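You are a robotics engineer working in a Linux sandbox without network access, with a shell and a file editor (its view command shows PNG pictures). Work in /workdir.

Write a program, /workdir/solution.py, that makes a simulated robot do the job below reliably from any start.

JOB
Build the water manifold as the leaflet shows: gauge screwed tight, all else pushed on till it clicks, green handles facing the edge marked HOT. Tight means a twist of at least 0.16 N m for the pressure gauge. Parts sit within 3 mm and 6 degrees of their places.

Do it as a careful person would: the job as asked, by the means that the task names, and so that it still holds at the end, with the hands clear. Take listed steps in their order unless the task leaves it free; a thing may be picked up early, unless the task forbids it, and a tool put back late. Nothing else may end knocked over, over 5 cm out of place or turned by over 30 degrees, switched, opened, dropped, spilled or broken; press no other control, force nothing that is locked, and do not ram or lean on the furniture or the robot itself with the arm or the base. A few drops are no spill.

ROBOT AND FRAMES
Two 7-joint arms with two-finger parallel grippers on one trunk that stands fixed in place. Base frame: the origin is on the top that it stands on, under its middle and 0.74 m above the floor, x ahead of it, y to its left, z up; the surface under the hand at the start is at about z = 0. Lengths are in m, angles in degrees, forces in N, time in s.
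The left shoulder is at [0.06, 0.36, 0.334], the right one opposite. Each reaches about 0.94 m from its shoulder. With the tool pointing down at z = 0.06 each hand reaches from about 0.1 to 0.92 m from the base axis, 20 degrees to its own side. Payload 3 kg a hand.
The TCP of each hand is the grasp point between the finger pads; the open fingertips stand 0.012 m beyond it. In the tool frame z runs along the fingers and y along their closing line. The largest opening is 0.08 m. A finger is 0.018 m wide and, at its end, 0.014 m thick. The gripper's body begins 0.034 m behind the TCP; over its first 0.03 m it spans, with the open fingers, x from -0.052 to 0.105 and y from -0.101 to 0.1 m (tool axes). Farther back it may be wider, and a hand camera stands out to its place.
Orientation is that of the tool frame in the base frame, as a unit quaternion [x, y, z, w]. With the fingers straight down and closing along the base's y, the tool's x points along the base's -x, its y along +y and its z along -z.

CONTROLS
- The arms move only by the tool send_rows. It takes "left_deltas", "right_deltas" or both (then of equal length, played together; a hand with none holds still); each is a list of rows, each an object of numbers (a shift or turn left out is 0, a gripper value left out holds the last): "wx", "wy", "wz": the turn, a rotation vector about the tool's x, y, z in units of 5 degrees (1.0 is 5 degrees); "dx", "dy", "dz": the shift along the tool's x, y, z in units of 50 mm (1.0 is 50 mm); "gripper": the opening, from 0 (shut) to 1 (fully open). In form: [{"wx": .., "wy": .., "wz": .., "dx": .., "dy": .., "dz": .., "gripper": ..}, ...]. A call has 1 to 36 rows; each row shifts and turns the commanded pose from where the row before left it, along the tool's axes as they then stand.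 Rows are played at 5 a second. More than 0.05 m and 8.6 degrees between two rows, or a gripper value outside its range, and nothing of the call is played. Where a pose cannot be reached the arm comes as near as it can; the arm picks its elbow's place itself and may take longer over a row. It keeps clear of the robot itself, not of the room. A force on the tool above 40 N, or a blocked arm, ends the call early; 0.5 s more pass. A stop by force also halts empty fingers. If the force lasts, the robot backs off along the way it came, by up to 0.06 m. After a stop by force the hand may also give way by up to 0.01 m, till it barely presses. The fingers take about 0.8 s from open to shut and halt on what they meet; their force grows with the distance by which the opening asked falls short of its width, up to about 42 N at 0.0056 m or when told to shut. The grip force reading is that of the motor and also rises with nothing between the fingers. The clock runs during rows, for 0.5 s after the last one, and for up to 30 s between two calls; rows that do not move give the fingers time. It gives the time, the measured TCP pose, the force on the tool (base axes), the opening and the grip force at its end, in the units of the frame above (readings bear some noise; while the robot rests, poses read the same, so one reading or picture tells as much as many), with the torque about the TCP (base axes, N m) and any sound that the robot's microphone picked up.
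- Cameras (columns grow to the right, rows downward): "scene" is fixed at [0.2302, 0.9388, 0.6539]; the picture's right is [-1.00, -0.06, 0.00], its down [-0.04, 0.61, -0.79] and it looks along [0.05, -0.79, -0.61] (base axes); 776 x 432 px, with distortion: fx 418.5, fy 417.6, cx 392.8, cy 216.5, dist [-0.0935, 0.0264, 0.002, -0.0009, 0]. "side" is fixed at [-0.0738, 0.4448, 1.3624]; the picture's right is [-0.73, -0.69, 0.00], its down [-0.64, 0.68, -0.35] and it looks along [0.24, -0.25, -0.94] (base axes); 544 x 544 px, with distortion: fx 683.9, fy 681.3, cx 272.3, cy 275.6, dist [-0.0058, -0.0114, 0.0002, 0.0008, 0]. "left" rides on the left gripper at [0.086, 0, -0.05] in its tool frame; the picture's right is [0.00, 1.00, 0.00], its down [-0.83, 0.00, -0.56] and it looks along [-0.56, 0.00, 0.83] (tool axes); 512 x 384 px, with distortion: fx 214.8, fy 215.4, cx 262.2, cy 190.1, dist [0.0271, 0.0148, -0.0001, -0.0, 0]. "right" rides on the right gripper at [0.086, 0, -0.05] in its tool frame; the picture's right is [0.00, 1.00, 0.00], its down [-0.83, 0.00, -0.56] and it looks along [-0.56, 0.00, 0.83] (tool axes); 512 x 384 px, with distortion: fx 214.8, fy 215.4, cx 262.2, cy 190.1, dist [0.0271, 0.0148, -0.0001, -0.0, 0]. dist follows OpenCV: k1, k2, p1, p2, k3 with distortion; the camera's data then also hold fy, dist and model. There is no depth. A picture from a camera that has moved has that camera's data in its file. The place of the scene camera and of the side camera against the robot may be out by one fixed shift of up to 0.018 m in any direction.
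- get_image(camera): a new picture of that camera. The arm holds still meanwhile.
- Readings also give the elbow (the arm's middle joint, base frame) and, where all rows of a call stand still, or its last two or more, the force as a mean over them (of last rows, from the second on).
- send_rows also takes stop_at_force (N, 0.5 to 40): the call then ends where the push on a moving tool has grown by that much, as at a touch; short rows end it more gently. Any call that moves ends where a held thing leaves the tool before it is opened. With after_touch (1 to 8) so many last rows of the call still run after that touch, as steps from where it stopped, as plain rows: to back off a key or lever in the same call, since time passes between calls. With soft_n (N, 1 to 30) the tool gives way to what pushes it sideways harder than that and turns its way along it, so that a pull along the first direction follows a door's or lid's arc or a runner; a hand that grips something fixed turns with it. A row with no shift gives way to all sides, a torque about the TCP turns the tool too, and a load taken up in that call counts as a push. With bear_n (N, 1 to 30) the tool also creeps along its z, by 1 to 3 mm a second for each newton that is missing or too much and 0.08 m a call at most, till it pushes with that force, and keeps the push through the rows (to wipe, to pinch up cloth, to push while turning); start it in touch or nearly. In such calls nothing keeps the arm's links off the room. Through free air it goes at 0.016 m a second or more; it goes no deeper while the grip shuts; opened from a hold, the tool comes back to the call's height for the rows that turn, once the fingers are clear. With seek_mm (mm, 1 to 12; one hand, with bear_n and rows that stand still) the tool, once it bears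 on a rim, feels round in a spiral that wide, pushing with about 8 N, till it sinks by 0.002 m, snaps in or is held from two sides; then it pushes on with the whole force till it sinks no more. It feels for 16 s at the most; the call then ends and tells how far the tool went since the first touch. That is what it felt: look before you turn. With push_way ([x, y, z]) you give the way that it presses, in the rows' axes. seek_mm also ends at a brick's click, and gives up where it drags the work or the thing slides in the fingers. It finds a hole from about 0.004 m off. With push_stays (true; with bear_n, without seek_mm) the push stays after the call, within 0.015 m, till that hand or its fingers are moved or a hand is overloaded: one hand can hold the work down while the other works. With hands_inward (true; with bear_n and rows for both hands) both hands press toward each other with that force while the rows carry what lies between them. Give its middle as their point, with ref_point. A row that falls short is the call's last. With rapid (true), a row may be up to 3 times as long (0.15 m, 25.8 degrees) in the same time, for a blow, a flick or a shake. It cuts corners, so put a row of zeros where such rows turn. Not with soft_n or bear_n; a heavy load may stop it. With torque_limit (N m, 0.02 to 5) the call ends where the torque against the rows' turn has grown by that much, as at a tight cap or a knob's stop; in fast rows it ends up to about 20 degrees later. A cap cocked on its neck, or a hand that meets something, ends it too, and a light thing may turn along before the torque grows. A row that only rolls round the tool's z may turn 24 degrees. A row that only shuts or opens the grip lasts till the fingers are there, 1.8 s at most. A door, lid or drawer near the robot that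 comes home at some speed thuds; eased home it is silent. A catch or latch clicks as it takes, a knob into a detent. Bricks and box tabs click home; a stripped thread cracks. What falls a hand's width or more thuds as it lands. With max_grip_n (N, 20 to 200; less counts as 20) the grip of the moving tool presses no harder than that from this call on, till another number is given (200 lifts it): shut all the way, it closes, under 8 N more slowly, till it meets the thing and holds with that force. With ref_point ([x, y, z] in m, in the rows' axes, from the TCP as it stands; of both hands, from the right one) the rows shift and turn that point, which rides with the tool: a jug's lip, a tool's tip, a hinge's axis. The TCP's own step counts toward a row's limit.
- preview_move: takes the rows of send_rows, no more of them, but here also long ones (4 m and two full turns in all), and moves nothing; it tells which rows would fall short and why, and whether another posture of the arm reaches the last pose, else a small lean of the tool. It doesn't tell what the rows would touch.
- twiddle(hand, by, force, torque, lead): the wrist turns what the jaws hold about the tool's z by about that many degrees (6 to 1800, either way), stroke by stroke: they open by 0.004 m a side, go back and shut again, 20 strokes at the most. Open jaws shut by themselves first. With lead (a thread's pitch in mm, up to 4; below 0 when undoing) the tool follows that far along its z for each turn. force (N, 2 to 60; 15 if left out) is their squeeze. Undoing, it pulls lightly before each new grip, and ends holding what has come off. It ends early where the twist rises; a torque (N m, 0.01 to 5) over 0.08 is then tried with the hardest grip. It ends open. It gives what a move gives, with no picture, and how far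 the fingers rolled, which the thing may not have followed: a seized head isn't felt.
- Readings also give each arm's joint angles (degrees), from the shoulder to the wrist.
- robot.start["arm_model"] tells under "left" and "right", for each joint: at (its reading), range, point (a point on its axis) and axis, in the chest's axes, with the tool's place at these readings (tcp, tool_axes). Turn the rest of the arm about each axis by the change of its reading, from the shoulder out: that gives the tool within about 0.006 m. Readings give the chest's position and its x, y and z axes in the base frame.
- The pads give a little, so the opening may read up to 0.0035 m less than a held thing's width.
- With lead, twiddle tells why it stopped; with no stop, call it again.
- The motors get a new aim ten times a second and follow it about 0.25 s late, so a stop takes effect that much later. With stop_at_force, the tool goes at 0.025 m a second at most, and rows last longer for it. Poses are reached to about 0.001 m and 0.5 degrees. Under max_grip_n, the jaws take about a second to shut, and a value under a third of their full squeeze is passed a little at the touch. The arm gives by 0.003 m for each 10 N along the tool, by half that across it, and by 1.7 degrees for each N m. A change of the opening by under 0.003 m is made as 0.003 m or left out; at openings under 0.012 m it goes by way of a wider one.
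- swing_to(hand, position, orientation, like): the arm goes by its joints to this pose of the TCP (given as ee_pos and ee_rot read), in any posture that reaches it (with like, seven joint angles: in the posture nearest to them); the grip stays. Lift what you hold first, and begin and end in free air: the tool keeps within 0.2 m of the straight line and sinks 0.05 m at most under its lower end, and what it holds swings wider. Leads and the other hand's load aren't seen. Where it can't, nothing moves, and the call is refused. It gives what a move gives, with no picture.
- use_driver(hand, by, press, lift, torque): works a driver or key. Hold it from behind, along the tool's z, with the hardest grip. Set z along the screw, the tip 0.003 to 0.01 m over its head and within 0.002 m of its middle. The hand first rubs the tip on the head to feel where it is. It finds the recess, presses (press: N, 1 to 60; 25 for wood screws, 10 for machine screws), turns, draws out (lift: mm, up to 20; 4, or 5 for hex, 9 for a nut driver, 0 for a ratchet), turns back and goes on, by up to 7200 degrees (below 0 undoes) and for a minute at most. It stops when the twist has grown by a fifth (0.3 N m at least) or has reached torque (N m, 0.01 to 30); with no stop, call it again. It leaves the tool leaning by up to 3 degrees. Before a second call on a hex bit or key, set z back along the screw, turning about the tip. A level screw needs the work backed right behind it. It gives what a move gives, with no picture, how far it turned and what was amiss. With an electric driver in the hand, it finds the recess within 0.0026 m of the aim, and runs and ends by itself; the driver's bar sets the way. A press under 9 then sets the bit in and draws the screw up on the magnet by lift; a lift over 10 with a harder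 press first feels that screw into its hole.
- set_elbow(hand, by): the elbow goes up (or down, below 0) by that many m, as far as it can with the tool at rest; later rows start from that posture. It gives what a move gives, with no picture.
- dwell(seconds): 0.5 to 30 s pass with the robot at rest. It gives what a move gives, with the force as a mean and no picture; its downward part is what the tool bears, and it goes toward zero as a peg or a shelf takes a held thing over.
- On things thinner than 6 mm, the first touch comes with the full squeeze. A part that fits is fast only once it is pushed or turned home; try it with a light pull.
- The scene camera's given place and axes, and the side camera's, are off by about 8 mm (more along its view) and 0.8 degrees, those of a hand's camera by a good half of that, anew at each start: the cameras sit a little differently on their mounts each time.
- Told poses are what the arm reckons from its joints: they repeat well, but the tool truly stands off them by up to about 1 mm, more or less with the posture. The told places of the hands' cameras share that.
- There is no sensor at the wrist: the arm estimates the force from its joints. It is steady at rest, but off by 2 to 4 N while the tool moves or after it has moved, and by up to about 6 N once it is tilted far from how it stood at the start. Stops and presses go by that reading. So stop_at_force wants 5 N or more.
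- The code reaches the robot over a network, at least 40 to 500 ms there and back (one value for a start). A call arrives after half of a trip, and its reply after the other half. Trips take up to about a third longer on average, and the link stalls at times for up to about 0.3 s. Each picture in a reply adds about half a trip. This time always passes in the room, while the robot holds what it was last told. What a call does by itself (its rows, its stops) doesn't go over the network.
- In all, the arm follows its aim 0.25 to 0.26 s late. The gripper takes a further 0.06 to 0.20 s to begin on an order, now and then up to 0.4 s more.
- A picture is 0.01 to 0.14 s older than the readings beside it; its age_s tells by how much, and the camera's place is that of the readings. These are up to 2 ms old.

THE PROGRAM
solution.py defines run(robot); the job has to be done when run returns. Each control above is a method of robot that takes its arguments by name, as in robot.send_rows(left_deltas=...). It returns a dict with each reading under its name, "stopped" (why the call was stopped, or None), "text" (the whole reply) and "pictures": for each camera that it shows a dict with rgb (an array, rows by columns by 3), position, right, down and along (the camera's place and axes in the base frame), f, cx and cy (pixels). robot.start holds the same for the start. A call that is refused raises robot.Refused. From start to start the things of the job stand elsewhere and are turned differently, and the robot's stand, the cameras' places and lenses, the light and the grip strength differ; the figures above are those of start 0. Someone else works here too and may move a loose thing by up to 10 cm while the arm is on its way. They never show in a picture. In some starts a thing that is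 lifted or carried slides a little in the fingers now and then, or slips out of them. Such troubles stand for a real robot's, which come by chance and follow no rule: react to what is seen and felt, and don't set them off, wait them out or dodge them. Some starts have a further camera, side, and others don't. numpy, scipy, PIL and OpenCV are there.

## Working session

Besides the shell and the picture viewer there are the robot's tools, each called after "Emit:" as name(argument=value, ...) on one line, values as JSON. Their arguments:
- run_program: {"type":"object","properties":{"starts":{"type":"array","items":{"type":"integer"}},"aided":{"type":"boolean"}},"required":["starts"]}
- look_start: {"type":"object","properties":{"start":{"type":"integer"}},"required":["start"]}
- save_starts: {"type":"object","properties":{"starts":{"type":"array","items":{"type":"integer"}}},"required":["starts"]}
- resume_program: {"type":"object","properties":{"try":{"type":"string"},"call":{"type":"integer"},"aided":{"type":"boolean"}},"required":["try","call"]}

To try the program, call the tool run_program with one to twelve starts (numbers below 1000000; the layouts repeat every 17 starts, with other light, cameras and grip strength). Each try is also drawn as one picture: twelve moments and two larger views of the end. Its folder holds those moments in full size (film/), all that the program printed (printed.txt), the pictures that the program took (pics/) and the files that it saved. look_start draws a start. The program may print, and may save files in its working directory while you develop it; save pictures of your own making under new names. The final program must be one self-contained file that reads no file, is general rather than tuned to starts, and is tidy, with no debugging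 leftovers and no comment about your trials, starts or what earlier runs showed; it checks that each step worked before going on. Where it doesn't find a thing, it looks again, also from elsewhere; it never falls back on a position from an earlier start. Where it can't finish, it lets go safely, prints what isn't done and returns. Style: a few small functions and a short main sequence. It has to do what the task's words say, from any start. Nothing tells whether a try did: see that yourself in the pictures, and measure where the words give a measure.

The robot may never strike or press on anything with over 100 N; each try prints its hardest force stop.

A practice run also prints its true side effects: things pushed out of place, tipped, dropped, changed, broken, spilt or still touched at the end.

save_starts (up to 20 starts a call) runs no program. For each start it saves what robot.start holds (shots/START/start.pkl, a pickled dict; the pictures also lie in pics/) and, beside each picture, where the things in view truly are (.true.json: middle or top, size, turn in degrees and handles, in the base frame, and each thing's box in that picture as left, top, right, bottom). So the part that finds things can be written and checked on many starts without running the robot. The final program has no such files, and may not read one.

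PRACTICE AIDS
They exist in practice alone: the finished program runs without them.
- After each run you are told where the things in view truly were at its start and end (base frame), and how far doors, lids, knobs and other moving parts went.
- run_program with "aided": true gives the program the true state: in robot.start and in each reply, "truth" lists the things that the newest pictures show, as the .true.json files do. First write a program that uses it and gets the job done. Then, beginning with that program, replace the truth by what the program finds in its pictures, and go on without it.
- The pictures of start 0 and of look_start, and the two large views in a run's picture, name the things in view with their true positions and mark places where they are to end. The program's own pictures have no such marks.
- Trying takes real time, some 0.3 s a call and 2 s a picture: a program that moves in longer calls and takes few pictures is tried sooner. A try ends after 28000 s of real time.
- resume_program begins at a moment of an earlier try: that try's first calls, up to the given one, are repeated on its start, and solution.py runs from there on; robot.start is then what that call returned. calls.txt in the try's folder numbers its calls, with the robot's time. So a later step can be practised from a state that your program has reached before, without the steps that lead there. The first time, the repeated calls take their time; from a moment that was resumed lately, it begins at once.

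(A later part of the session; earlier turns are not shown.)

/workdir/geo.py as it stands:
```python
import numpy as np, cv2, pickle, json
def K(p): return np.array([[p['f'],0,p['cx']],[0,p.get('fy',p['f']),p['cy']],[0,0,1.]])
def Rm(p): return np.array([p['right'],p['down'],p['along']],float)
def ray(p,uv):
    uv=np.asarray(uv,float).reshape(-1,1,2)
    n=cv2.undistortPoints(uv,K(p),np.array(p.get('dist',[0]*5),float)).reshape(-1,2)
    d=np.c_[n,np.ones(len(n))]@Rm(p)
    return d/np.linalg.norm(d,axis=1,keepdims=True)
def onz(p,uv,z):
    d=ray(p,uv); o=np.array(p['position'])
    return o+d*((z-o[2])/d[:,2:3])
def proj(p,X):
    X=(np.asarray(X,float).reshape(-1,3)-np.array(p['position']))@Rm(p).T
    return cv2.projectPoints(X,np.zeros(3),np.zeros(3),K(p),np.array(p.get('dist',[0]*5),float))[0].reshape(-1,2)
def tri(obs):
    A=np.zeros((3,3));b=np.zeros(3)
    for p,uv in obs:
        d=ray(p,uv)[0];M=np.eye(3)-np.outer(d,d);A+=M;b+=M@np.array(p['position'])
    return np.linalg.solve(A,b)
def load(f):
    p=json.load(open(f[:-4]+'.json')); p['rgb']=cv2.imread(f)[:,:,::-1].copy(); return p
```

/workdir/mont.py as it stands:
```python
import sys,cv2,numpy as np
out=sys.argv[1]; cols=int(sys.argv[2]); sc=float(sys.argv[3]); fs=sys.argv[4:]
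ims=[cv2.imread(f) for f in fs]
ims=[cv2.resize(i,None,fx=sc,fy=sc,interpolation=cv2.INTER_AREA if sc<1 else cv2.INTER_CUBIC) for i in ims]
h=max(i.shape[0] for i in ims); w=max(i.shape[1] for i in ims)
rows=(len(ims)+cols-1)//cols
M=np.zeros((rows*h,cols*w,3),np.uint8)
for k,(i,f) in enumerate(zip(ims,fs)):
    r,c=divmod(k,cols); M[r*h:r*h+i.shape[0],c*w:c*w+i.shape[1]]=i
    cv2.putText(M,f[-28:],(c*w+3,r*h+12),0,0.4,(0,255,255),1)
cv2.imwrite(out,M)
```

Emit:
run_program(starts=[17,18,19,20,21,22,23,24,27,32], aided=true)

```text
start 17: the program ran to its end; ended at 64 s after 42 calls; force stops 0; side effects: none; picture: runs/013_start17/film.png
truly, at the start (base frame, m): copper hammer arrestor middle [0.235, -0.195, 0.053], turned -98.0 degrees; green-handled valve middle [0.144, -0.061, 0.03], turned -78.0 degrees; red pipe stub middle [0.23, 0.58, 0.05], turned -90.0 degrees; brass end stop middle [0.167, 0.455, 0.015], turned -112.0 degrees; green-handled valve middle [0.167, -0.128, 0.03], turned -65.0 degrees; red pipe stub middle [0.285, 0.53, 0.05], turned -90.0 degrees; green-handled valve middle [0.234, -0.092, 0.03], turned -103.0 degrees; red pipe stub middle [0.34, 0.58, 0.05], turned -90.0 degrees; brass end stop middle [0.266, 0.434, 0.015], turned -106.0 degrees; copper hammer arrestor middle [0.3, -0.195, 0.053], turned -98.0 degrees; green-handled valve middle [0.294, -0.106, 0.03], turned -69.0 degrees; blue pipe stub middle [0.23, 0.53, 0.05], turned -90.0 degrees; green-handled valve middle [0.302, -0.047, 0.03], turned -84.0 degrees; blue pipe stub middle [0.285, 0.58, 0.05], turned -90.0 degrees; green-handled valve middle [0.368, -0.067, 0.03], turned -73.0 degrees; blue pipe stub middle [0.34, 0.53, 0.05], turned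 -90.0 degrees
truly, at the end (base frame, m): copper hammer arrestor middle [0.235, -0.195, 0.053], turned -98.0 degrees; green-handled valve middle [0.144, -0.061, 0.03], turned -78.0 degrees; red pipe stub middle [0.23, 0.58, 0.05], turned -90.0 degrees; brass end stop middle [0.167, 0.455, 0.015], turned -112.0 degrees; green-handled valve middle [0.167, -0.128, 0.03], turned -65.0 degrees; red pipe stub middle [0.285, 0.53, 0.05], turned -90.0 degrees; green-handled valve middle [0.234, -0.092, 0.03], turned -103.0 degrees; red pipe stub middle [0.34, 0.58, 0.05], turned -90.0 degrees; brass end stop middle [0.266, 0.434, 0.015], turned -106.0 degrees; copper hammer arrestor middle [0.3, -0.195, 0.053], turned -98.0 degrees; green-handled valve middle [0.294, -0.106, 0.03], turned -69.0 degrees; blue pipe stub middle [0.23, 0.53, 0.05], turned -90.0 degrees; green-handled valve middle [0.302, -0.047, 0.03], turned -84.0 degrees; blue pipe stub middle [0.285, 0.58, 0.05], turned -90.0 degrees; green-handled valve middle [0.368, -0.067, 0.03], turned -73.0 degrees; blue pipe stub middle [0.34, 0.53, 0.05], turned -90.0 degrees

start 18: the program ran to its end; ended at 61 s after 42 calls; force stops 0; side effects: none; picture: runs/013_start18/film.png
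truly, at the start (base frame, m): copper hammer arrestor middle [0.235, -0.195, 0.053], turned -98.0 degrees; green-handled valve middle [0.132, -0.027, 0.03], turned -58.0 degrees; red pipe stub middle [0.23, 0.58, 0.05], turned -90.0 degrees; brass end stop middle [0.244, 0.461, 0.015], turned -90.0 degrees; green-handled valve middle [0.105, -0.109, 0.03], turned -62.0 degrees; red pipe stub middle [0.285, 0.53, 0.05], turned -90.0 degrees; green-handled valve middle [0.231, -0.053, 0.03], turned -95.0 degrees; red pipe stub middle [0.34, 0.58, 0.05], turned -90.0 degrees; brass end stop middle [0.303, 0.458, 0.015], turned -65.0 degrees; copper hammer arrestor middle [0.3, -0.195, 0.053], turned -98.0 degrees; green-handled valve middle [0.297, -0.062, 0.03], turned -70.0 degrees; blue pipe stub middle [0.23, 0.53, 0.05], turned -90.0 degrees; green-handled valve middle [0.477, -0.054, 0.03], turned -62.0 degrees; blue pipe stub middle [0.285, 0.58, 0.05], turned -90.0 degrees; green-handled valve middle [0.408, -0.115, 0.03], turned -72.0 degrees; blue pipe stub middle [0.34, 0.53, 0.05], turned -90.0 degrees
truly, at the end (base frame, m): copper hammer arrestor middle [0.235, -0.195, 0.053], turned -98.0 degrees; green-handled valve middle [0.132, -0.027, 0.03], turned -58.0 degrees; red pipe stub middle [0.23, 0.58, 0.05], turned -90.0 degrees; brass end stop middle [0.244, 0.461, 0.015], turned -90.0 degrees; green-handled valve middle [0.105, -0.109, 0.03], turned -62.0 degrees; red pipe stub middle [0.285, 0.53, 0.05], turned -90.0 degrees; green-handled valve middle [0.231, -0.053, 0.03], turned -95.0 degrees; red pipe stub middle [0.34, 0.58, 0.05], turned -90.0 degrees; brass end stop middle [0.303, 0.458, 0.015], turned -65.0 degrees; copper hammer arrestor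 middle [0.3, -0.195, 0.053], turned -98.0 degrees; green-handled valve middle [0.297, -0.062, 0.03], turned -70.0 degrees; blue pipe stub middle [0.23, 0.53, 0.05], turned -90.0 degrees; green-handled valve middle [0.477, -0.054, 0.03], turned -62.0 degrees; blue pipe stub middle [0.285, 0.58, 0.05], turned -90.0 degrees; green-handled valve middle [0.408, -0.115, 0.03], turned -72.0 degrees; blue pipe stub middle [0.34, 0.53, 0.05], turned -90.0 degrees

start 19: the program ran to its end; ended at 52 s after 43 calls; force stops 0; side effects: none; picture: runs/013_start19/film.png
truly, at the start (base frame, m): copper hammer arrestor middle [0.235, -0.195, 0.053], turned -98.0 degrees; green-handled valve middle [0.088, 0.075, 0.03], turned -95.0 degrees; red pipe stub middle [0.23, 0.58, 0.05], turned -90.0 degrees; brass end stop middle [0.23, 0.439, 0.015], turned -130.0 degrees; green-handled valve middle [0.161, -0.044, 0.03], turned -71.0 degrees; red pipe stub middle [0.285, 0.53, 0.05], turned -90.0 degrees; green-handled valve middle [0.292, -0.049, 0.03], turned -71.0 degrees; red pipe stub middle [0.34, 0.58, 0.05], turned -90.0 degrees; brass end stop middle [0.31, 0.465, 0.015], turned -97.0 degrees; copper hammer arrestor middle [0.3, -0.195, 0.053], turned -98.0 degrees; green-handled valve middle [0.298, -0.12, 0.03], turned -89.0 degrees; blue pipe stub middle [0.23, 0.53, 0.05], turned -90.0 degrees; green-handled valve middle [0.385, -0.059, 0.03], turned -91.0 degrees; blue pipe stub middle [0.285, 0.58, 0.05], turned -90.0 degrees; green-handled valve middle [0.383, -0.114, 0.03], turned -99.0 degrees; blue pipe stub middle [0.34, 0.53, 0.05], turned -90.0 degrees
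truly, at the end (base frame, m): copper hammer arrestor middle [0.235, -0.195, 0.053], turned -98.0 degrees; green-handled valve middle [0.088, 0.075, 0.03], turned -95.0 degrees; red pipe stub middle [0.23, 0.58, 0.05], turned -90.0 degrees; brass end stop middle [0.23, 0.439, 0.015], turned -130.0 degrees; green-handled valve middle [0.161, -0.044, 0.03], turned -71.0 degrees; red pipe stub middle [0.285, 0.53, 0.05], turned -90.0 degrees; green-handled valve middle [0.292, -0.049, 0.03], turned -71.0 degrees; red pipe stub middle [0.34, 0.58, 0.05], turned -90.0 degrees; brass end stop middle [0.31, 0.465, 0.015], turned -97.0 degrees; copper hammer arrestor middle [0.3, -0.195, 0.053], turned -98.0 degrees; green-handled valve middle [0.298, -0.12, 0.03], turned -89.0 degrees; blue pipe stub middle [0.23, 0.53, 0.05], turned -90.0 degrees; green-handled valve middle [0.385, -0.059, 0.03], turned -91.0 degrees; blue pipe stub middle [0.285, 0.58, 0.05], turned -90.0 degrees; green-handled valve middle [0.383, -0.114, 0.03], turned -99.0 degrees; blue pipe stub middle [0.34, 0.53, 0.05], turned -90.0 degrees

start 20: the program ran to its end; ended at 54 s after 42 calls; force stops 0; side effects: none; picture: runs/013_start20/film.png
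truly, at the start (base frame, m): copper hammer arrestor middle [0.235, -0.195, 0.053], turned -98.0 degrees; green-handled valve middle [0.12, -0.017, 0.03], turned -90.0 degrees; red pipe stub middle [0.23, 0.58, 0.05], turned -90.0 degrees; brass end stop middle [0.209, 0.446, 0.015], turned -64.0 degrees; green-handled valve middle [0.222, -0.116, 0.03], turned -102.0 degrees; red pipe stub middle [0.285, 0.53, 0.05], turned -90.0 degrees; green-handled valve middle [0.28, -0.053, 0.03], turned -90.0 degrees; red pipe stub middle [0.34, 0.58, 0.05], turned -90.0 degrees; brass end stop middle [0.299, 0.441, 0.015], turned -99.0 degrees; copper hammer arrestor middle [0.3, -0.195, 0.053], turned -98.0 degrees; green-handled valve middle [0.208, -0.047, 0.03], turned -125.0 degrees; blue pipe stub middle [0.23, 0.53, 0.05], turned -90.0 degrees; green-handled valve middle [0.485, -0.02, 0.03], turned -54.0 degrees; blue pipe stub middle [0.285, 0.58, 0.05], turned -90.0 degrees; green-handled valve middle [0.483, -0.095, 0.03], turned -128.0 degrees; blue pipe stub middle [0.34, 0.53, 0.05], turned -90.0 degrees
truly, at the end (base frame, m): copper hammer arrestor middle [0.235, -0.195, 0.053], turned -98.0 degrees; green-handled valve middle [0.12, -0.017, 0.03], turned -90.0 degrees; red pipe stub middle [0.23, 0.58, 0.05], turned -90.0 degrees; brass end stop middle [0.209, 0.446, 0.015], turned -64.0 degrees; green-handled valve middle [0.222, -0.116, 0.03], turned -102.0 degrees; red pipe stub middle [0.285, 0.53, 0.05], turned -90.0 degrees; green-handled valve middle [0.28, -0.053, 0.03], turned -90.0 degrees; red pipe stub middle [0.34, 0.58, 0.05], turned -90.0 degrees; brass end stop middle [0.299, 0.441, 0.015], turned -99.0 degrees; copper hammer arrestor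 middle [0.3, -0.195, 0.053], turned -98.0 degrees; green-handled valve middle [0.208, -0.047, 0.03], turned -125.0 degrees; blue pipe stub middle [0.23, 0.53, 0.05], turned -90.0 degrees; green-handled valve middle [0.485, -0.02, 0.03], turned -54.0 degrees; blue pipe stub middle [0.285, 0.58, 0.05], turned -90.0 degrees; green-handled valve middle [0.483, -0.095, 0.03], turned -128.0 degrees; blue pipe stub middle [0.34, 0.53, 0.05], turned -90.0 degrees

start 21: the program ran to its end; ended at 54 s after 42 calls; force stops 0; side effects: none; picture: runs/013_start21/film.png
truly, at the start (base frame, m): copper hammer arrestor middle [0.235, -0.195, 0.053], turned -98.0 degrees; green-handled valve middle [0.145, 0.018, 0.03], turned -81.0 degrees; red pipe stub middle [0.23, 0.58, 0.05], turned -90.0 degrees; brass end stop middle [0.23, 0.459, 0.015], turned -110.0 degrees; green-handled valve middle [0.216, -0.117, 0.03], turned -88.0 degrees; red pipe stub middle [0.285, 0.53, 0.05], turned -90.0 degrees; green-handled valve middle [0.239, -0.07, 0.03], turned -103.0 degrees; red pipe stub middle [0.34, 0.58, 0.05], turned -90.0 degrees; brass end stop middle [0.295, 0.431, 0.015], turned -83.0 degrees; copper hammer arrestor middle [0.3, -0.195, 0.053], turned -98.0 degrees; green-handled valve middle [0.31, -0.133, 0.03], turned -86.0 degrees; blue pipe stub middle [0.23, 0.53, 0.05], turned -90.0 degrees; green-handled valve middle [0.403, -0.05, 0.03], turned -77.0 degrees; blue pipe stub middle [0.285, 0.58, 0.05], turned -90.0 degrees; green-handled valve middle [0.303, -0.063, 0.03], turned -68.0 degrees; blue pipe stub middle [0.34, 0.53, 0.05], turned -90.0 degrees
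truly, at the end (base frame, m): copper hammer arrestor middle [0.235, -0.195, 0.053], turned -98.0 degrees; green-handled valve middle [0.145, 0.018, 0.03], turned -81.0 degrees; red pipe stub middle [0.23, 0.58, 0.05], turned -90.0 degrees; brass end stop middle [0.23, 0.459, 0.015], turned -110.0 degrees; green-handled valve middle [0.216, -0.117, 0.03], turned -88.0 degrees; red pipe stub middle [0.285, 0.53, 0.05], turned -90.0 degrees; green-handled valve middle [0.239, -0.07, 0.03], turned -103.0 degrees; red pipe stub middle [0.34, 0.58, 0.05], turned -90.0 degrees; brass end stop middle [0.295, 0.431, 0.015], turned -83.0 degrees; copper hammer arrestor middle [0.3, -0.195, 0.053], turned -98.0 degrees; green-handled valve middle [0.31, -0.133, 0.03], turned -86.0 degrees; blue pipe stub middle [0.23, 0.53, 0.05], turned -90.0 degrees; green-handled valve middle [0.403, -0.05, 0.03], turned -77.0 degrees; blue pipe stub middle [0.285, 0.58, 0.05], turned -90.0 degrees; green-handled valve middle [0.303, -0.063, 0.03], turned -68.0 degrees; blue pipe stub middle [0.34, 0.53, 0.05], turned -90.0 degrees

start 22: the program ran to its end; ended at 61 s after 41 calls; force stops 0; side effects: none; picture: runs/013_start22/film.png
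truly, at the start (base frame, m): copper hammer arrestor middle [0.235, -0.195, 0.053], turned -98.0 degrees; green-handled valve middle [0.113, -0.026, 0.03], turned -91.0 degrees; red pipe stub middle [0.23, 0.58, 0.05], turned -90.0 degrees; brass end stop middle [0.166, 0.399, 0.015], turned -109.0 degrees; green-handled valve middle [0.152, -0.094, 0.03], turned -103.0 degrees; red pipe stub middle [0.285, 0.53, 0.05], turned -90.0 degrees; green-handled valve middle [0.272, -0.063, 0.03], turned -81.0 degrees; red pipe stub middle [0.34, 0.58, 0.05], turned -90.0 degrees; brass end stop middle [0.295, 0.461, 0.015], turned -45.0 degrees; copper hammer arrestor middle [0.3, -0.195, 0.053], turned -98.0 degrees; green-handled valve middle [0.269, -0.131, 0.03], turned -95.0 degrees; blue pipe stub middle [0.23, 0.53, 0.05], turned -90.0 degrees; green-handled valve middle [0.383, -0.062, 0.03], turned -102.0 degrees; blue pipe stub middle [0.285, 0.58, 0.05], turned -90.0 degrees; green-handled valve middle [0.444, -0.121, 0.03], turned -94.0 degrees; blue pipe stub middle [0.34, 0.53, 0.05], turned -90.0 degrees
truly, at the end (base frame, m): copper hammer arrestor middle [0.235, -0.195, 0.053], turned -98.0 degrees; green-handled valve middle [0.113, -0.026, 0.03], turned -91.0 degrees; red pipe stub middle [0.23, 0.58, 0.05], turned -90.0 degrees; brass end stop middle [0.166, 0.399, 0.015], turned -109.0 degrees; green-handled valve middle [0.152, -0.094, 0.03], turned -103.0 degrees; red pipe stub middle [0.285, 0.53, 0.05], turned -90.0 degrees; green-handled valve middle [0.272, -0.063, 0.03], turned -81.0 degrees; red pipe stub middle [0.34, 0.58, 0.05], turned -90.0 degrees; brass end stop middle [0.295, 0.461, 0.015], turned -45.0 degrees; copper hammer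 arrestor middle [0.3, -0.195, 0.053], turned -98.0 degrees; green-handled valve middle [0.269, -0.131, 0.03], turned -95.0 degrees; blue pipe stub middle [0.23, 0.53, 0.05], turned -90.0 degrees; green-handled valve middle [0.383, -0.062, 0.03], turned -102.0 degrees; blue pipe stub middle [0.285, 0.58, 0.05], turned -90.0 degrees; green-handled valve middle [0.444, -0.121, 0.03], turned -94.0 degrees; blue pipe stub middle [0.34, 0.53, 0.05], turned -90.0 degrees

start 23: the program ran to its end; ended at 59 s after 41 calls; force stops 0; side effects: none; picture: runs/013_start23/film.png
truly, at the start (base frame, m): copper hammer arrestor middle [0.235, -0.195, 0.053], turned -98.0 degrees; green-handled valve middle [0.099, 0.022, 0.03], turned -129.0 degrees; red pipe stub middle [0.23, 0.58, 0.05], turned -90.0 degrees; brass end stop middle [0.207, 0.459, 0.015], turned -119.0 degrees; green-handled valve middle [0.156, -0.124, 0.03], turned -117.0 degrees; red pipe stub middle [0.285, 0.53, 0.05], turned -90.0 degrees; green-handled valve middle [0.262, -0.048, 0.03], turned -77.0 degrees; red pipe stub middle [0.34, 0.58, 0.05], turned -90.0 degrees; brass end stop middle [0.261, 0.468, 0.015], turned -101.0 degrees; copper hammer arrestor middle [0.3, -0.195, 0.053], turned -98.0 degrees; green-handled valve middle [0.248, -0.135, 0.03], turned -100.0 degrees; blue pipe stub middle [0.23, 0.53, 0.05], turned -90.0 degrees; green-handled valve middle [0.347, -0.063, 0.03], turned -70.0 degrees; blue pipe stub middle [0.285, 0.58, 0.05], turned -90.0 degrees; green-handled valve middle [0.437, -0.086, 0.03], turned -69.0 degrees; blue pipe stub middle [0.34, 0.53, 0.05], turned -90.0 degrees
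truly, at the end (base frame, m): copper hammer arrestor middle [0.235, -0.195, 0.053], turned -98.0 degrees; green-handled valve middle [0.099, 0.022, 0.03], turned -129.0 degrees; red pipe stub middle [0.23, 0.58, 0.05], turned -90.0 degrees; brass end stop middle [0.207, 0.459, 0.015], turned -119.0 degrees; green-handled valve middle [0.156, -0.124, 0.03], turned -117.0 degrees; red pipe stub middle [0.285, 0.53, 0.05], turned -90.0 degrees; green-handled valve middle [0.262, -0.048, 0.03], turned -77.0 degrees; red pipe stub middle [0.34, 0.58, 0.05], turned -90.0 degrees; brass end stop middle [0.261, 0.468, 0.015], turned -101.0 degrees; copper hammer arrestor middle [0.3, -0.195, 0.053], turned -98.0 degrees; green-handled valve middle [0.248, -0.135, 0.03], turned -100.0 degrees; blue pipe stub middle [0.23, 0.53, 0.05], turned -90.0 degrees; green-handled valve middle [0.347, -0.063, 0.03], turned -70.0 degrees; blue pipe stub middle [0.285, 0.58, 0.05], turned -90.0 degrees; green-handled valve middle [0.437, -0.086, 0.03], turned -69.0 degrees; blue pipe stub middle [0.34, 0.53, 0.05], turned -90.0 degrees

start 24: the program ran to its end; ended at 54 s after 44 calls; force stops 0; side effects: none; picture: runs/013_start24/film.png
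truly, at the start (base frame, m): copper hammer arrestor middle [0.235, -0.195, 0.053], turned -98.0 degrees; green-handled valve middle [0.096, 0.025, 0.03], turned -71.0 degrees; red pipe stub middle [0.23, 0.58, 0.05], turned -90.0 degrees; brass end stop middle [0.201, 0.446, 0.015], turned -130.0 degrees; green-handled valve middle [0.109, -0.105, 0.03], turned -117.0 degrees; red pipe stub middle [0.285, 0.53, 0.05], turned -90.0 degrees; green-handled valve middle [0.193, -0.052, 0.03], turned -121.0 degrees; red pipe stub middle [0.34, 0.58, 0.05], turned -90.0 degrees; brass end stop middle [0.26, 0.455, 0.015], turned -63.0 degrees; copper hammer arrestor middle [0.3, -0.195, 0.053], turned -98.0 degrees; green-handled valve middle [0.291, -0.059, 0.03], turned -77.0 degrees; blue pipe stub middle [0.23, 0.53, 0.05], turned -90.0 degrees; green-handled valve middle [0.392, -0.059, 0.03], turned -89.0 degrees; blue pipe stub middle [0.285, 0.58, 0.05], turned -90.0 degrees; green-handled valve middle [0.282, -0.12, 0.03], turned -68.0 degrees; blue pipe stub middle [0.34, 0.53, 0.05], turned -90.0 degrees
truly, at the end (base frame, m): copper hammer arrestor middle [0.235, -0.195, 0.053], turned -98.0 degrees; green-handled valve middle [0.096, 0.025, 0.03], turned -71.0 degrees; red pipe stub middle [0.23, 0.58, 0.05], turned -90.0 degrees; brass end stop middle [0.201, 0.446, 0.015], turned -130.0 degrees; green-handled valve middle [0.109, -0.105, 0.03], turned -117.0 degrees; red pipe stub middle [0.285, 0.53, 0.05], turned -90.0 degrees; green-handled valve middle [0.193, -0.052, 0.03], turned -121.0 degrees; red pipe stub middle [0.34, 0.58, 0.05], turned -90.0 degrees; brass end stop middle [0.26, 0.455, 0.015], turned -63.0 degrees; copper hammer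 arrestor middle [0.3, -0.195, 0.053], turned -98.0 degrees; green-handled valve middle [0.291, -0.059, 0.03], turned -77.0 degrees; blue pipe stub middle [0.23, 0.53, 0.05], turned -90.0 degrees; green-handled valve middle [0.392, -0.059, 0.03], turned -89.0 degrees; blue pipe stub middle [0.285, 0.58, 0.05], turned -90.0 degrees; green-handled valve middle [0.282, -0.12, 0.03], turned -68.0 degrees; blue pipe stub middle [0.34, 0.53, 0.05], turned -90.0 degrees

start 27: the program ran to its end; ended at 50 s after 43 calls; force stops 0; side effects: none; picture: runs/013_start27/film.png
truly, at the start (base frame, m): copper hammer arrestor middle [0.235, -0.195, 0.053], turned -98.0 degrees; green-handled valve middle [0.144, 0.079, 0.03], turned -97.0 degrees; red pipe stub middle [0.23, 0.58, 0.05], turned -90.0 degrees; brass end stop middle [0.16, 0.44, 0.015], turned -115.0 degrees; green-handled valve middle [0.198, -0.117, 0.03], turned -119.0 degrees; red pipe stub middle [0.285, 0.53, 0.05], turned -90.0 degrees; green-handled valve middle [0.425, -0.09, 0.03], turned -112.0 degrees; red pipe stub middle [0.34, 0.58, 0.05], turned -90.0 degrees; brass end stop middle [0.277, 0.476, 0.015], turned -85.0 degrees; copper hammer arrestor middle [0.3, -0.195, 0.053], turned -98.0 degrees; green-handled valve middle [0.263, -0.103, 0.03], turned -126.0 degrees; blue pipe stub middle [0.23, 0.53, 0.05], turned -90.0 degrees; green-handled valve middle [0.349, -0.063, 0.03], turned -103.0 degrees; blue pipe stub middle [0.285, 0.58, 0.05], turned -90.0 degrees; green-handled valve middle [0.346, -0.127, 0.03], turned -72.0 degrees; blue pipe stub middle [0.34, 0.53, 0.05], turned -90.0 degrees
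truly, at the end (base frame, m): copper hammer arrestor middle [0.235, -0.195, 0.053], turned -98.0 degrees; green-handled valve middle [0.144, 0.079, 0.03], turned -97.0 degrees; red pipe stub middle [0.23, 0.58, 0.05], turned -90.0 degrees; brass end stop middle [0.16, 0.44, 0.015], turned -115.0 degrees; green-handled valve middle [0.198, -0.117, 0.03], turned -119.0 degrees; red pipe stub middle [0.285, 0.53, 0.05], turned -90.0 degrees; green-handled valve middle [0.425, -0.09, 0.03], turned -112.0 degrees; red pipe stub middle [0.34, 0.58, 0.05], turned -90.0 degrees; brass end stop middle [0.277, 0.476, 0.015], turned -85.0 degrees; copper hammer arrestor middle [0.3, -0.195, 0.053], turned -98.0 degrees; green-handled valve middle [0.263, -0.103, 0.03], turned -126.0 degrees; blue pipe stub middle [0.23, 0.53, 0.05], turned -90.0 degrees; green-handled valve middle [0.349, -0.063, 0.03], turned -103.0 degrees; blue pipe stub middle [0.285, 0.58, 0.05], turned -90.0 degrees; green-handled valve middle [0.346, -0.127, 0.03], turned -72.0 degrees; blue pipe stub middle [0.34, 0.53, 0.05], turned -90.0 degrees

start 32: the program ran to its end; ended at 64 s after 43 calls; force stops 0; side effects: none; picture: runs/013_start32/film.png
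truly, at the start (base frame, m): copper hammer arrestor middle [0.235, -0.195, 0.053], turned -98.0 degrees; green-handled valve middle [0.164, 0.002, 0.03], turned -85.0 degrees; red pipe stub middle [0.23, 0.58, 0.05], turned -90.0 degrees; brass end stop middle [0.17, 0.349, 0.015], turned -100.0 degrees; green-handled valve middle [0.223, -0.103, 0.03], turned -98.0 degrees; red pipe stub middle [0.285, 0.53, 0.05], turned -90.0 degrees; green-handled valve middle [0.265, -0.049, 0.03], turned -78.0 degrees; red pipe stub middle [0.34, 0.58, 0.05], turned -90.0 degrees; brass end stop middle [0.416, 0.477, 0.015], turned -66.0 degrees; copper hammer arrestor middle [0.3, -0.195, 0.053], turned -98.0 degrees; green-handled valve middle [0.172, -0.052, 0.03], turned -79.0 degrees; blue pipe stub middle [0.23, 0.53, 0.05], turned -90.0 degrees; green-handled valve middle [0.326, -0.072, 0.03], turned -95.0 degrees; blue pipe stub middle [0.285, 0.58, 0.05], turned -90.0 degrees; green-handled valve middle [0.369, -0.122, 0.03], turned -102.0 degrees; blue pipe stub middle [0.34, 0.53, 0.05], turned -90.0 degrees
truly, at the end (base frame, m): copper hammer arrestor middle [0.235, -0.195, 0.053], turned -98.0 degrees; green-handled valve middle [0.164, 0.002, 0.03], turned -85.0 degrees; red pipe stub middle [0.23, 0.58, 0.05], turned -90.0 degrees; brass end stop middle [0.17, 0.349, 0.015], turned -100.0 degrees; green-handled valve middle [0.223, -0.103, 0.03], turned -98.0 degrees; red pipe stub middle [0.285, 0.53, 0.05], turned -90.0 degrees; green-handled valve middle [0.265, -0.049, 0.03], turned -78.0 degrees; red pipe stub middle [0.34, 0.58, 0.05], turned -90.0 degrees; brass end stop middle [0.416, 0.477, 0.015], turned -66.0 degrees; copper hammer arrestor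 middle [0.3, -0.195, 0.053], turned -98.0 degrees; green-handled valve middle [0.172, -0.052, 0.03], turned -79.0 degrees; blue pipe stub middle [0.23, 0.53, 0.05], turned -90.0 degrees; green-handled valve middle [0.326, -0.072, 0.03], turned -95.0 degrees; blue pipe stub middle [0.285, 0.58, 0.05], turned -90.0 degrees; green-handled valve middle [0.369, -0.122, 0.03], turned -102.0 degrees; blue pipe stub middle [0.34, 0.53, 0.05], turned -90.0 degrees
```

```bash
cd /workdir && cat runs/013_start*/log.txt | tr '|' '\n' | grep none | sort | uniq -c; python mont.py v/a.png 5 0.75 $(ls runs/013_start20/pics/*{right,left}.png | grep -v /000_ | sort) && python mont.py v/b.png 5 0.75 $(for d in runs/013_start*; do ls $d/pics/*right.png | sed -n 3p; done)
```

```text
     10  left [0.315 0.24  0.079] (-170, 15) none 
```

View /workdir/v/a.png

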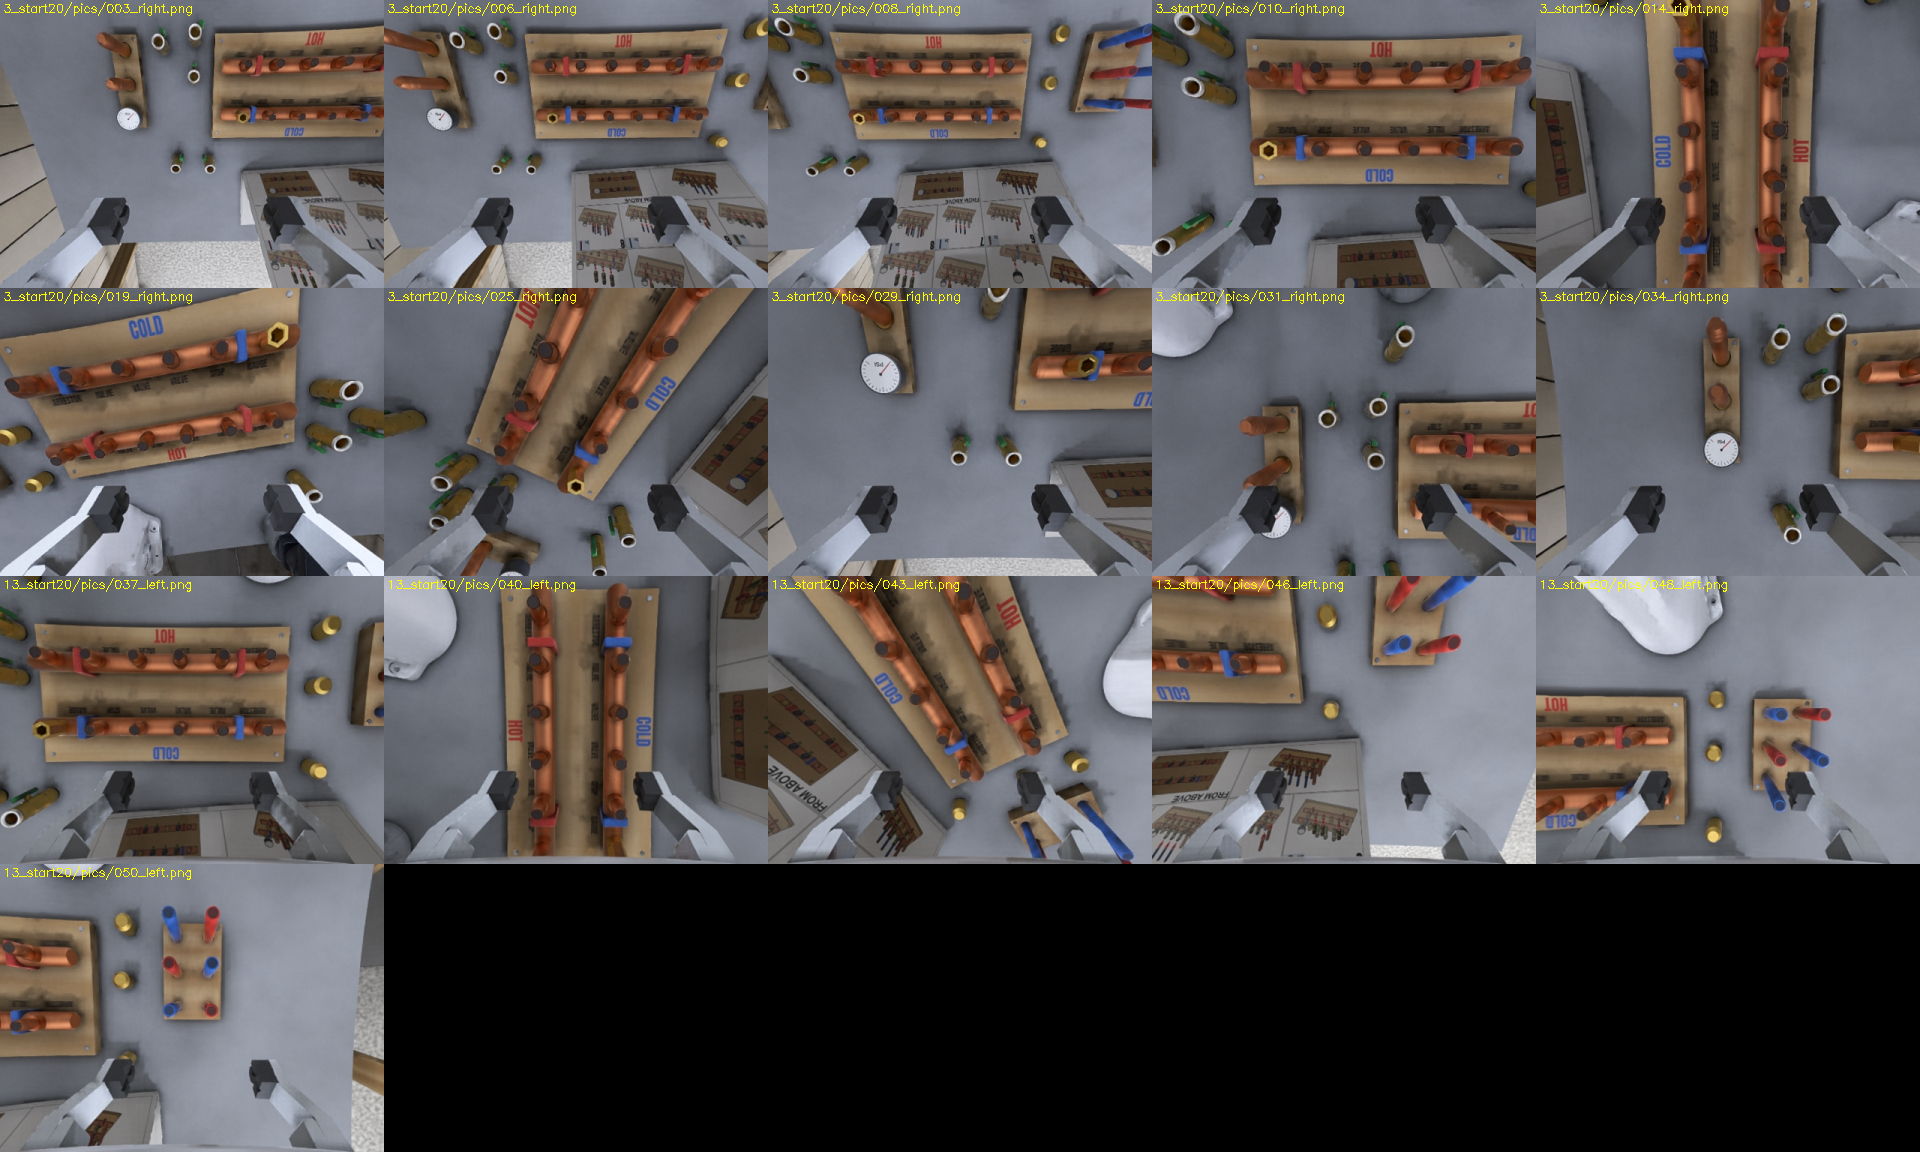

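View /workdir/v/b.png

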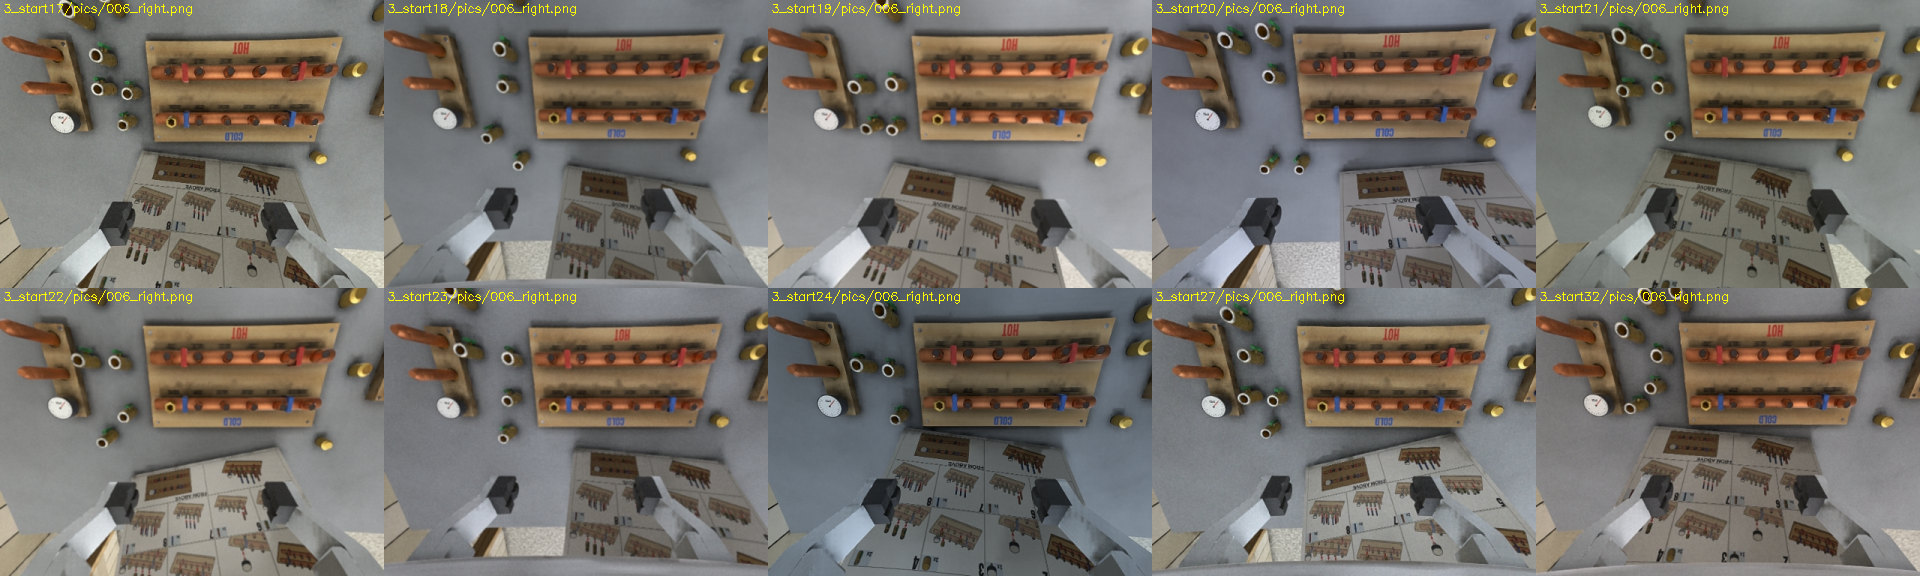

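```bash
cd /workdir && cat runs/013_start20/pics/010_right.json | tr -d ' \n'; echo; cat > t.py <<'E'
from geo import *
import glob
from scipy.spatial.transform import Rotation as Rot
np.set_printoptions(precision=3,suppress=True,linewidth=200)
for s in range(0,17,3):
    d=pickle.load(open(f'shots/{s}/start.pkl','rb'))
    for h in('right',):
        p=d['pictures'][h];R=Rot.from_quat(d[h+'_ee_rot']).as_matrix();print(s,(np.array(p['position'])-d[h+'_ee_pos'])@R,np.array(p['along'])@R,np.array(p['right'])@R,p['f'],p['cx'],p['cy'],p['rgb'].shape)
for s in (20,24):
  for f in sorted(glob.glob(f'runs/013_start{s}/pics/*t.png'))[2:]:
    p=load(f);im=p['rgb'].astype(float)+1;c=im/im.mean(2,keepdims=True);m=np.ptp(c,axis=2)<.3
    u=proj(p,[(.2,.0,0),(.35,-.02,0),(.3,.42,0)]).astype(int)
    print(f[-13:-4],np.median(c[m],0),np.median(im[m].mean(1)).round(),[im[y-3:y+3,x-3:x+3].mean().round().item() for x,y in u if 5<x<500 and 5<y<260],end=' ; ')
  print()
E
python t.py
```

```text
{"position":[0.3385,0.1392,0.2783],"right":[-0.0036,1.0,0.0038],"down":[0.9974,0.0034,0.0713],"along":[0.0713,0.004,-0.9974],"f":214.8,"cx":262.2,"cy":190.1,"fy":215.4,"dist":[0.0271,0.0148,-0.0001,-0.0,0],"model":"radial","age_s":0.032}
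0 [ 0.086  0.    -0.051] [-0.562 -0.001  0.827] [-0.001  1.     0.   ] 214.8 262.2 190.1 (384, 512, 3)
3 [ 0.087  0.001 -0.051] [-0.563 -0.001  0.827] [-0.002  1.    -0.   ] 214.8 262.2 190.1 (384, 512, 3)
6 [ 0.087 -0.    -0.051] [-0.561  0.001  0.828] [-0.     1.    -0.001] 214.8 262.2 190.1 (384, 512, 3)
9 [ 0.087 -0.    -0.051] [-0.562 -0.     0.827] [-0.  1.  0.] 214.8 262.2 190.1 (384, 512, 3)
12 [ 0.086  0.001 -0.051] [-0.562 -0.     0.827] [-0.001  1.    -0.   ] 214.8 262.2 190.1 (384, 512, 3)
15 [ 0.086  0.    -0.051] [-0.562  0.     0.827] [-0.001  1.    -0.001] 214.8 262.2 190.1 (384, 512, 3)
003_right [0.951 0.983 1.068] 124.0 [119.0, 95.0] ; 006_right [0.95  0.982 1.069] 123.0 [109.0, 91.0, 107.0] ; 008_right [0.948 0.982 1.071] 124.0 [103.0, 97.0, 102.0] ; 010_right [0.948 0.981 1.071] 107.0 [108.0, 91.0, 103.0] ; 014_right [0.948 0.981 1.071] 108.0 [108.0] ; 019_right [0.946 0.98  1.075] 118.0 [111.0, 98.0, 97.0] ; 025_right [0.948 0.981 1.071] 105.0 [109.0, 101.0] ; 029_right [0.948 0.981 1.071] 119.0 [94.0] ; 031_right [0.945 0.98  1.075] 108.0 [45.0] ; 034_right [0.948 0.981 1.072] 109.0 [34.0, 99.0] ; /037_left [0.956 0.987 1.057] 109.0 [88.0, 96.0, 83.0] ; /040_left [0.957 0.987 1.056] 106.0 [] ; /043_left [0.957 0.987 1.056] 124.0 [114.0] ; /046_left [0.957 0.987 1.057] 140.0 [102.0] ; /048_left [0.953 0.986 1.061] 143.0 [110.0] ; /050_left [0.954 0.987 1.06 ] 145.0 [105.0] ; 
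003_right [0.921 1.006 1.076] 107.0 [101.0, 68.0] ; 006_right [0.917 1.004 1.081] 102.0 [82.0, 58.0, 103.0] ; 008_right [0.916 1.004 1.081] 113.0 [90.0, 69.0, 121.0] ; 010_right [0.919 1.005 1.077] 92.0 [98.0, 65.0, 105.0] ; 015_right [0.92  1.005 1.076] 94.0 [88.0] ; 022_right [0.914 1.002 1.084] 93.0 [98.0, 75.0, 115.0] ; 028_right [0.92  1.006 1.076] 92.0 [110.0, 75.0] ; 032_right [0.918 1.004 1.08 ] 90.0 [54.0] ; 034_right [0.915 1.003 1.083] 103.0 [70.0] ; 036_right [0.917 1.003 1.08 ] 107.0 [29.0, 70.0] ; /040_left [0.884 1.02  1.092] 98.0 [97.0, 73.0, 134.0] ; /042_left [0.89  1.019 1.091] 99.0 [] ; /046_left [0.877 1.017 1.109] 110.0 [137.0] ; /048_left [0.857 1.013 1.133] 143.0 [140.0] ; /051_left [0.853 1.011 1.137] 141.0 [147.0] ; /053_left [0.854 1.011 1.136] 146.0 [147.0] ; 
```

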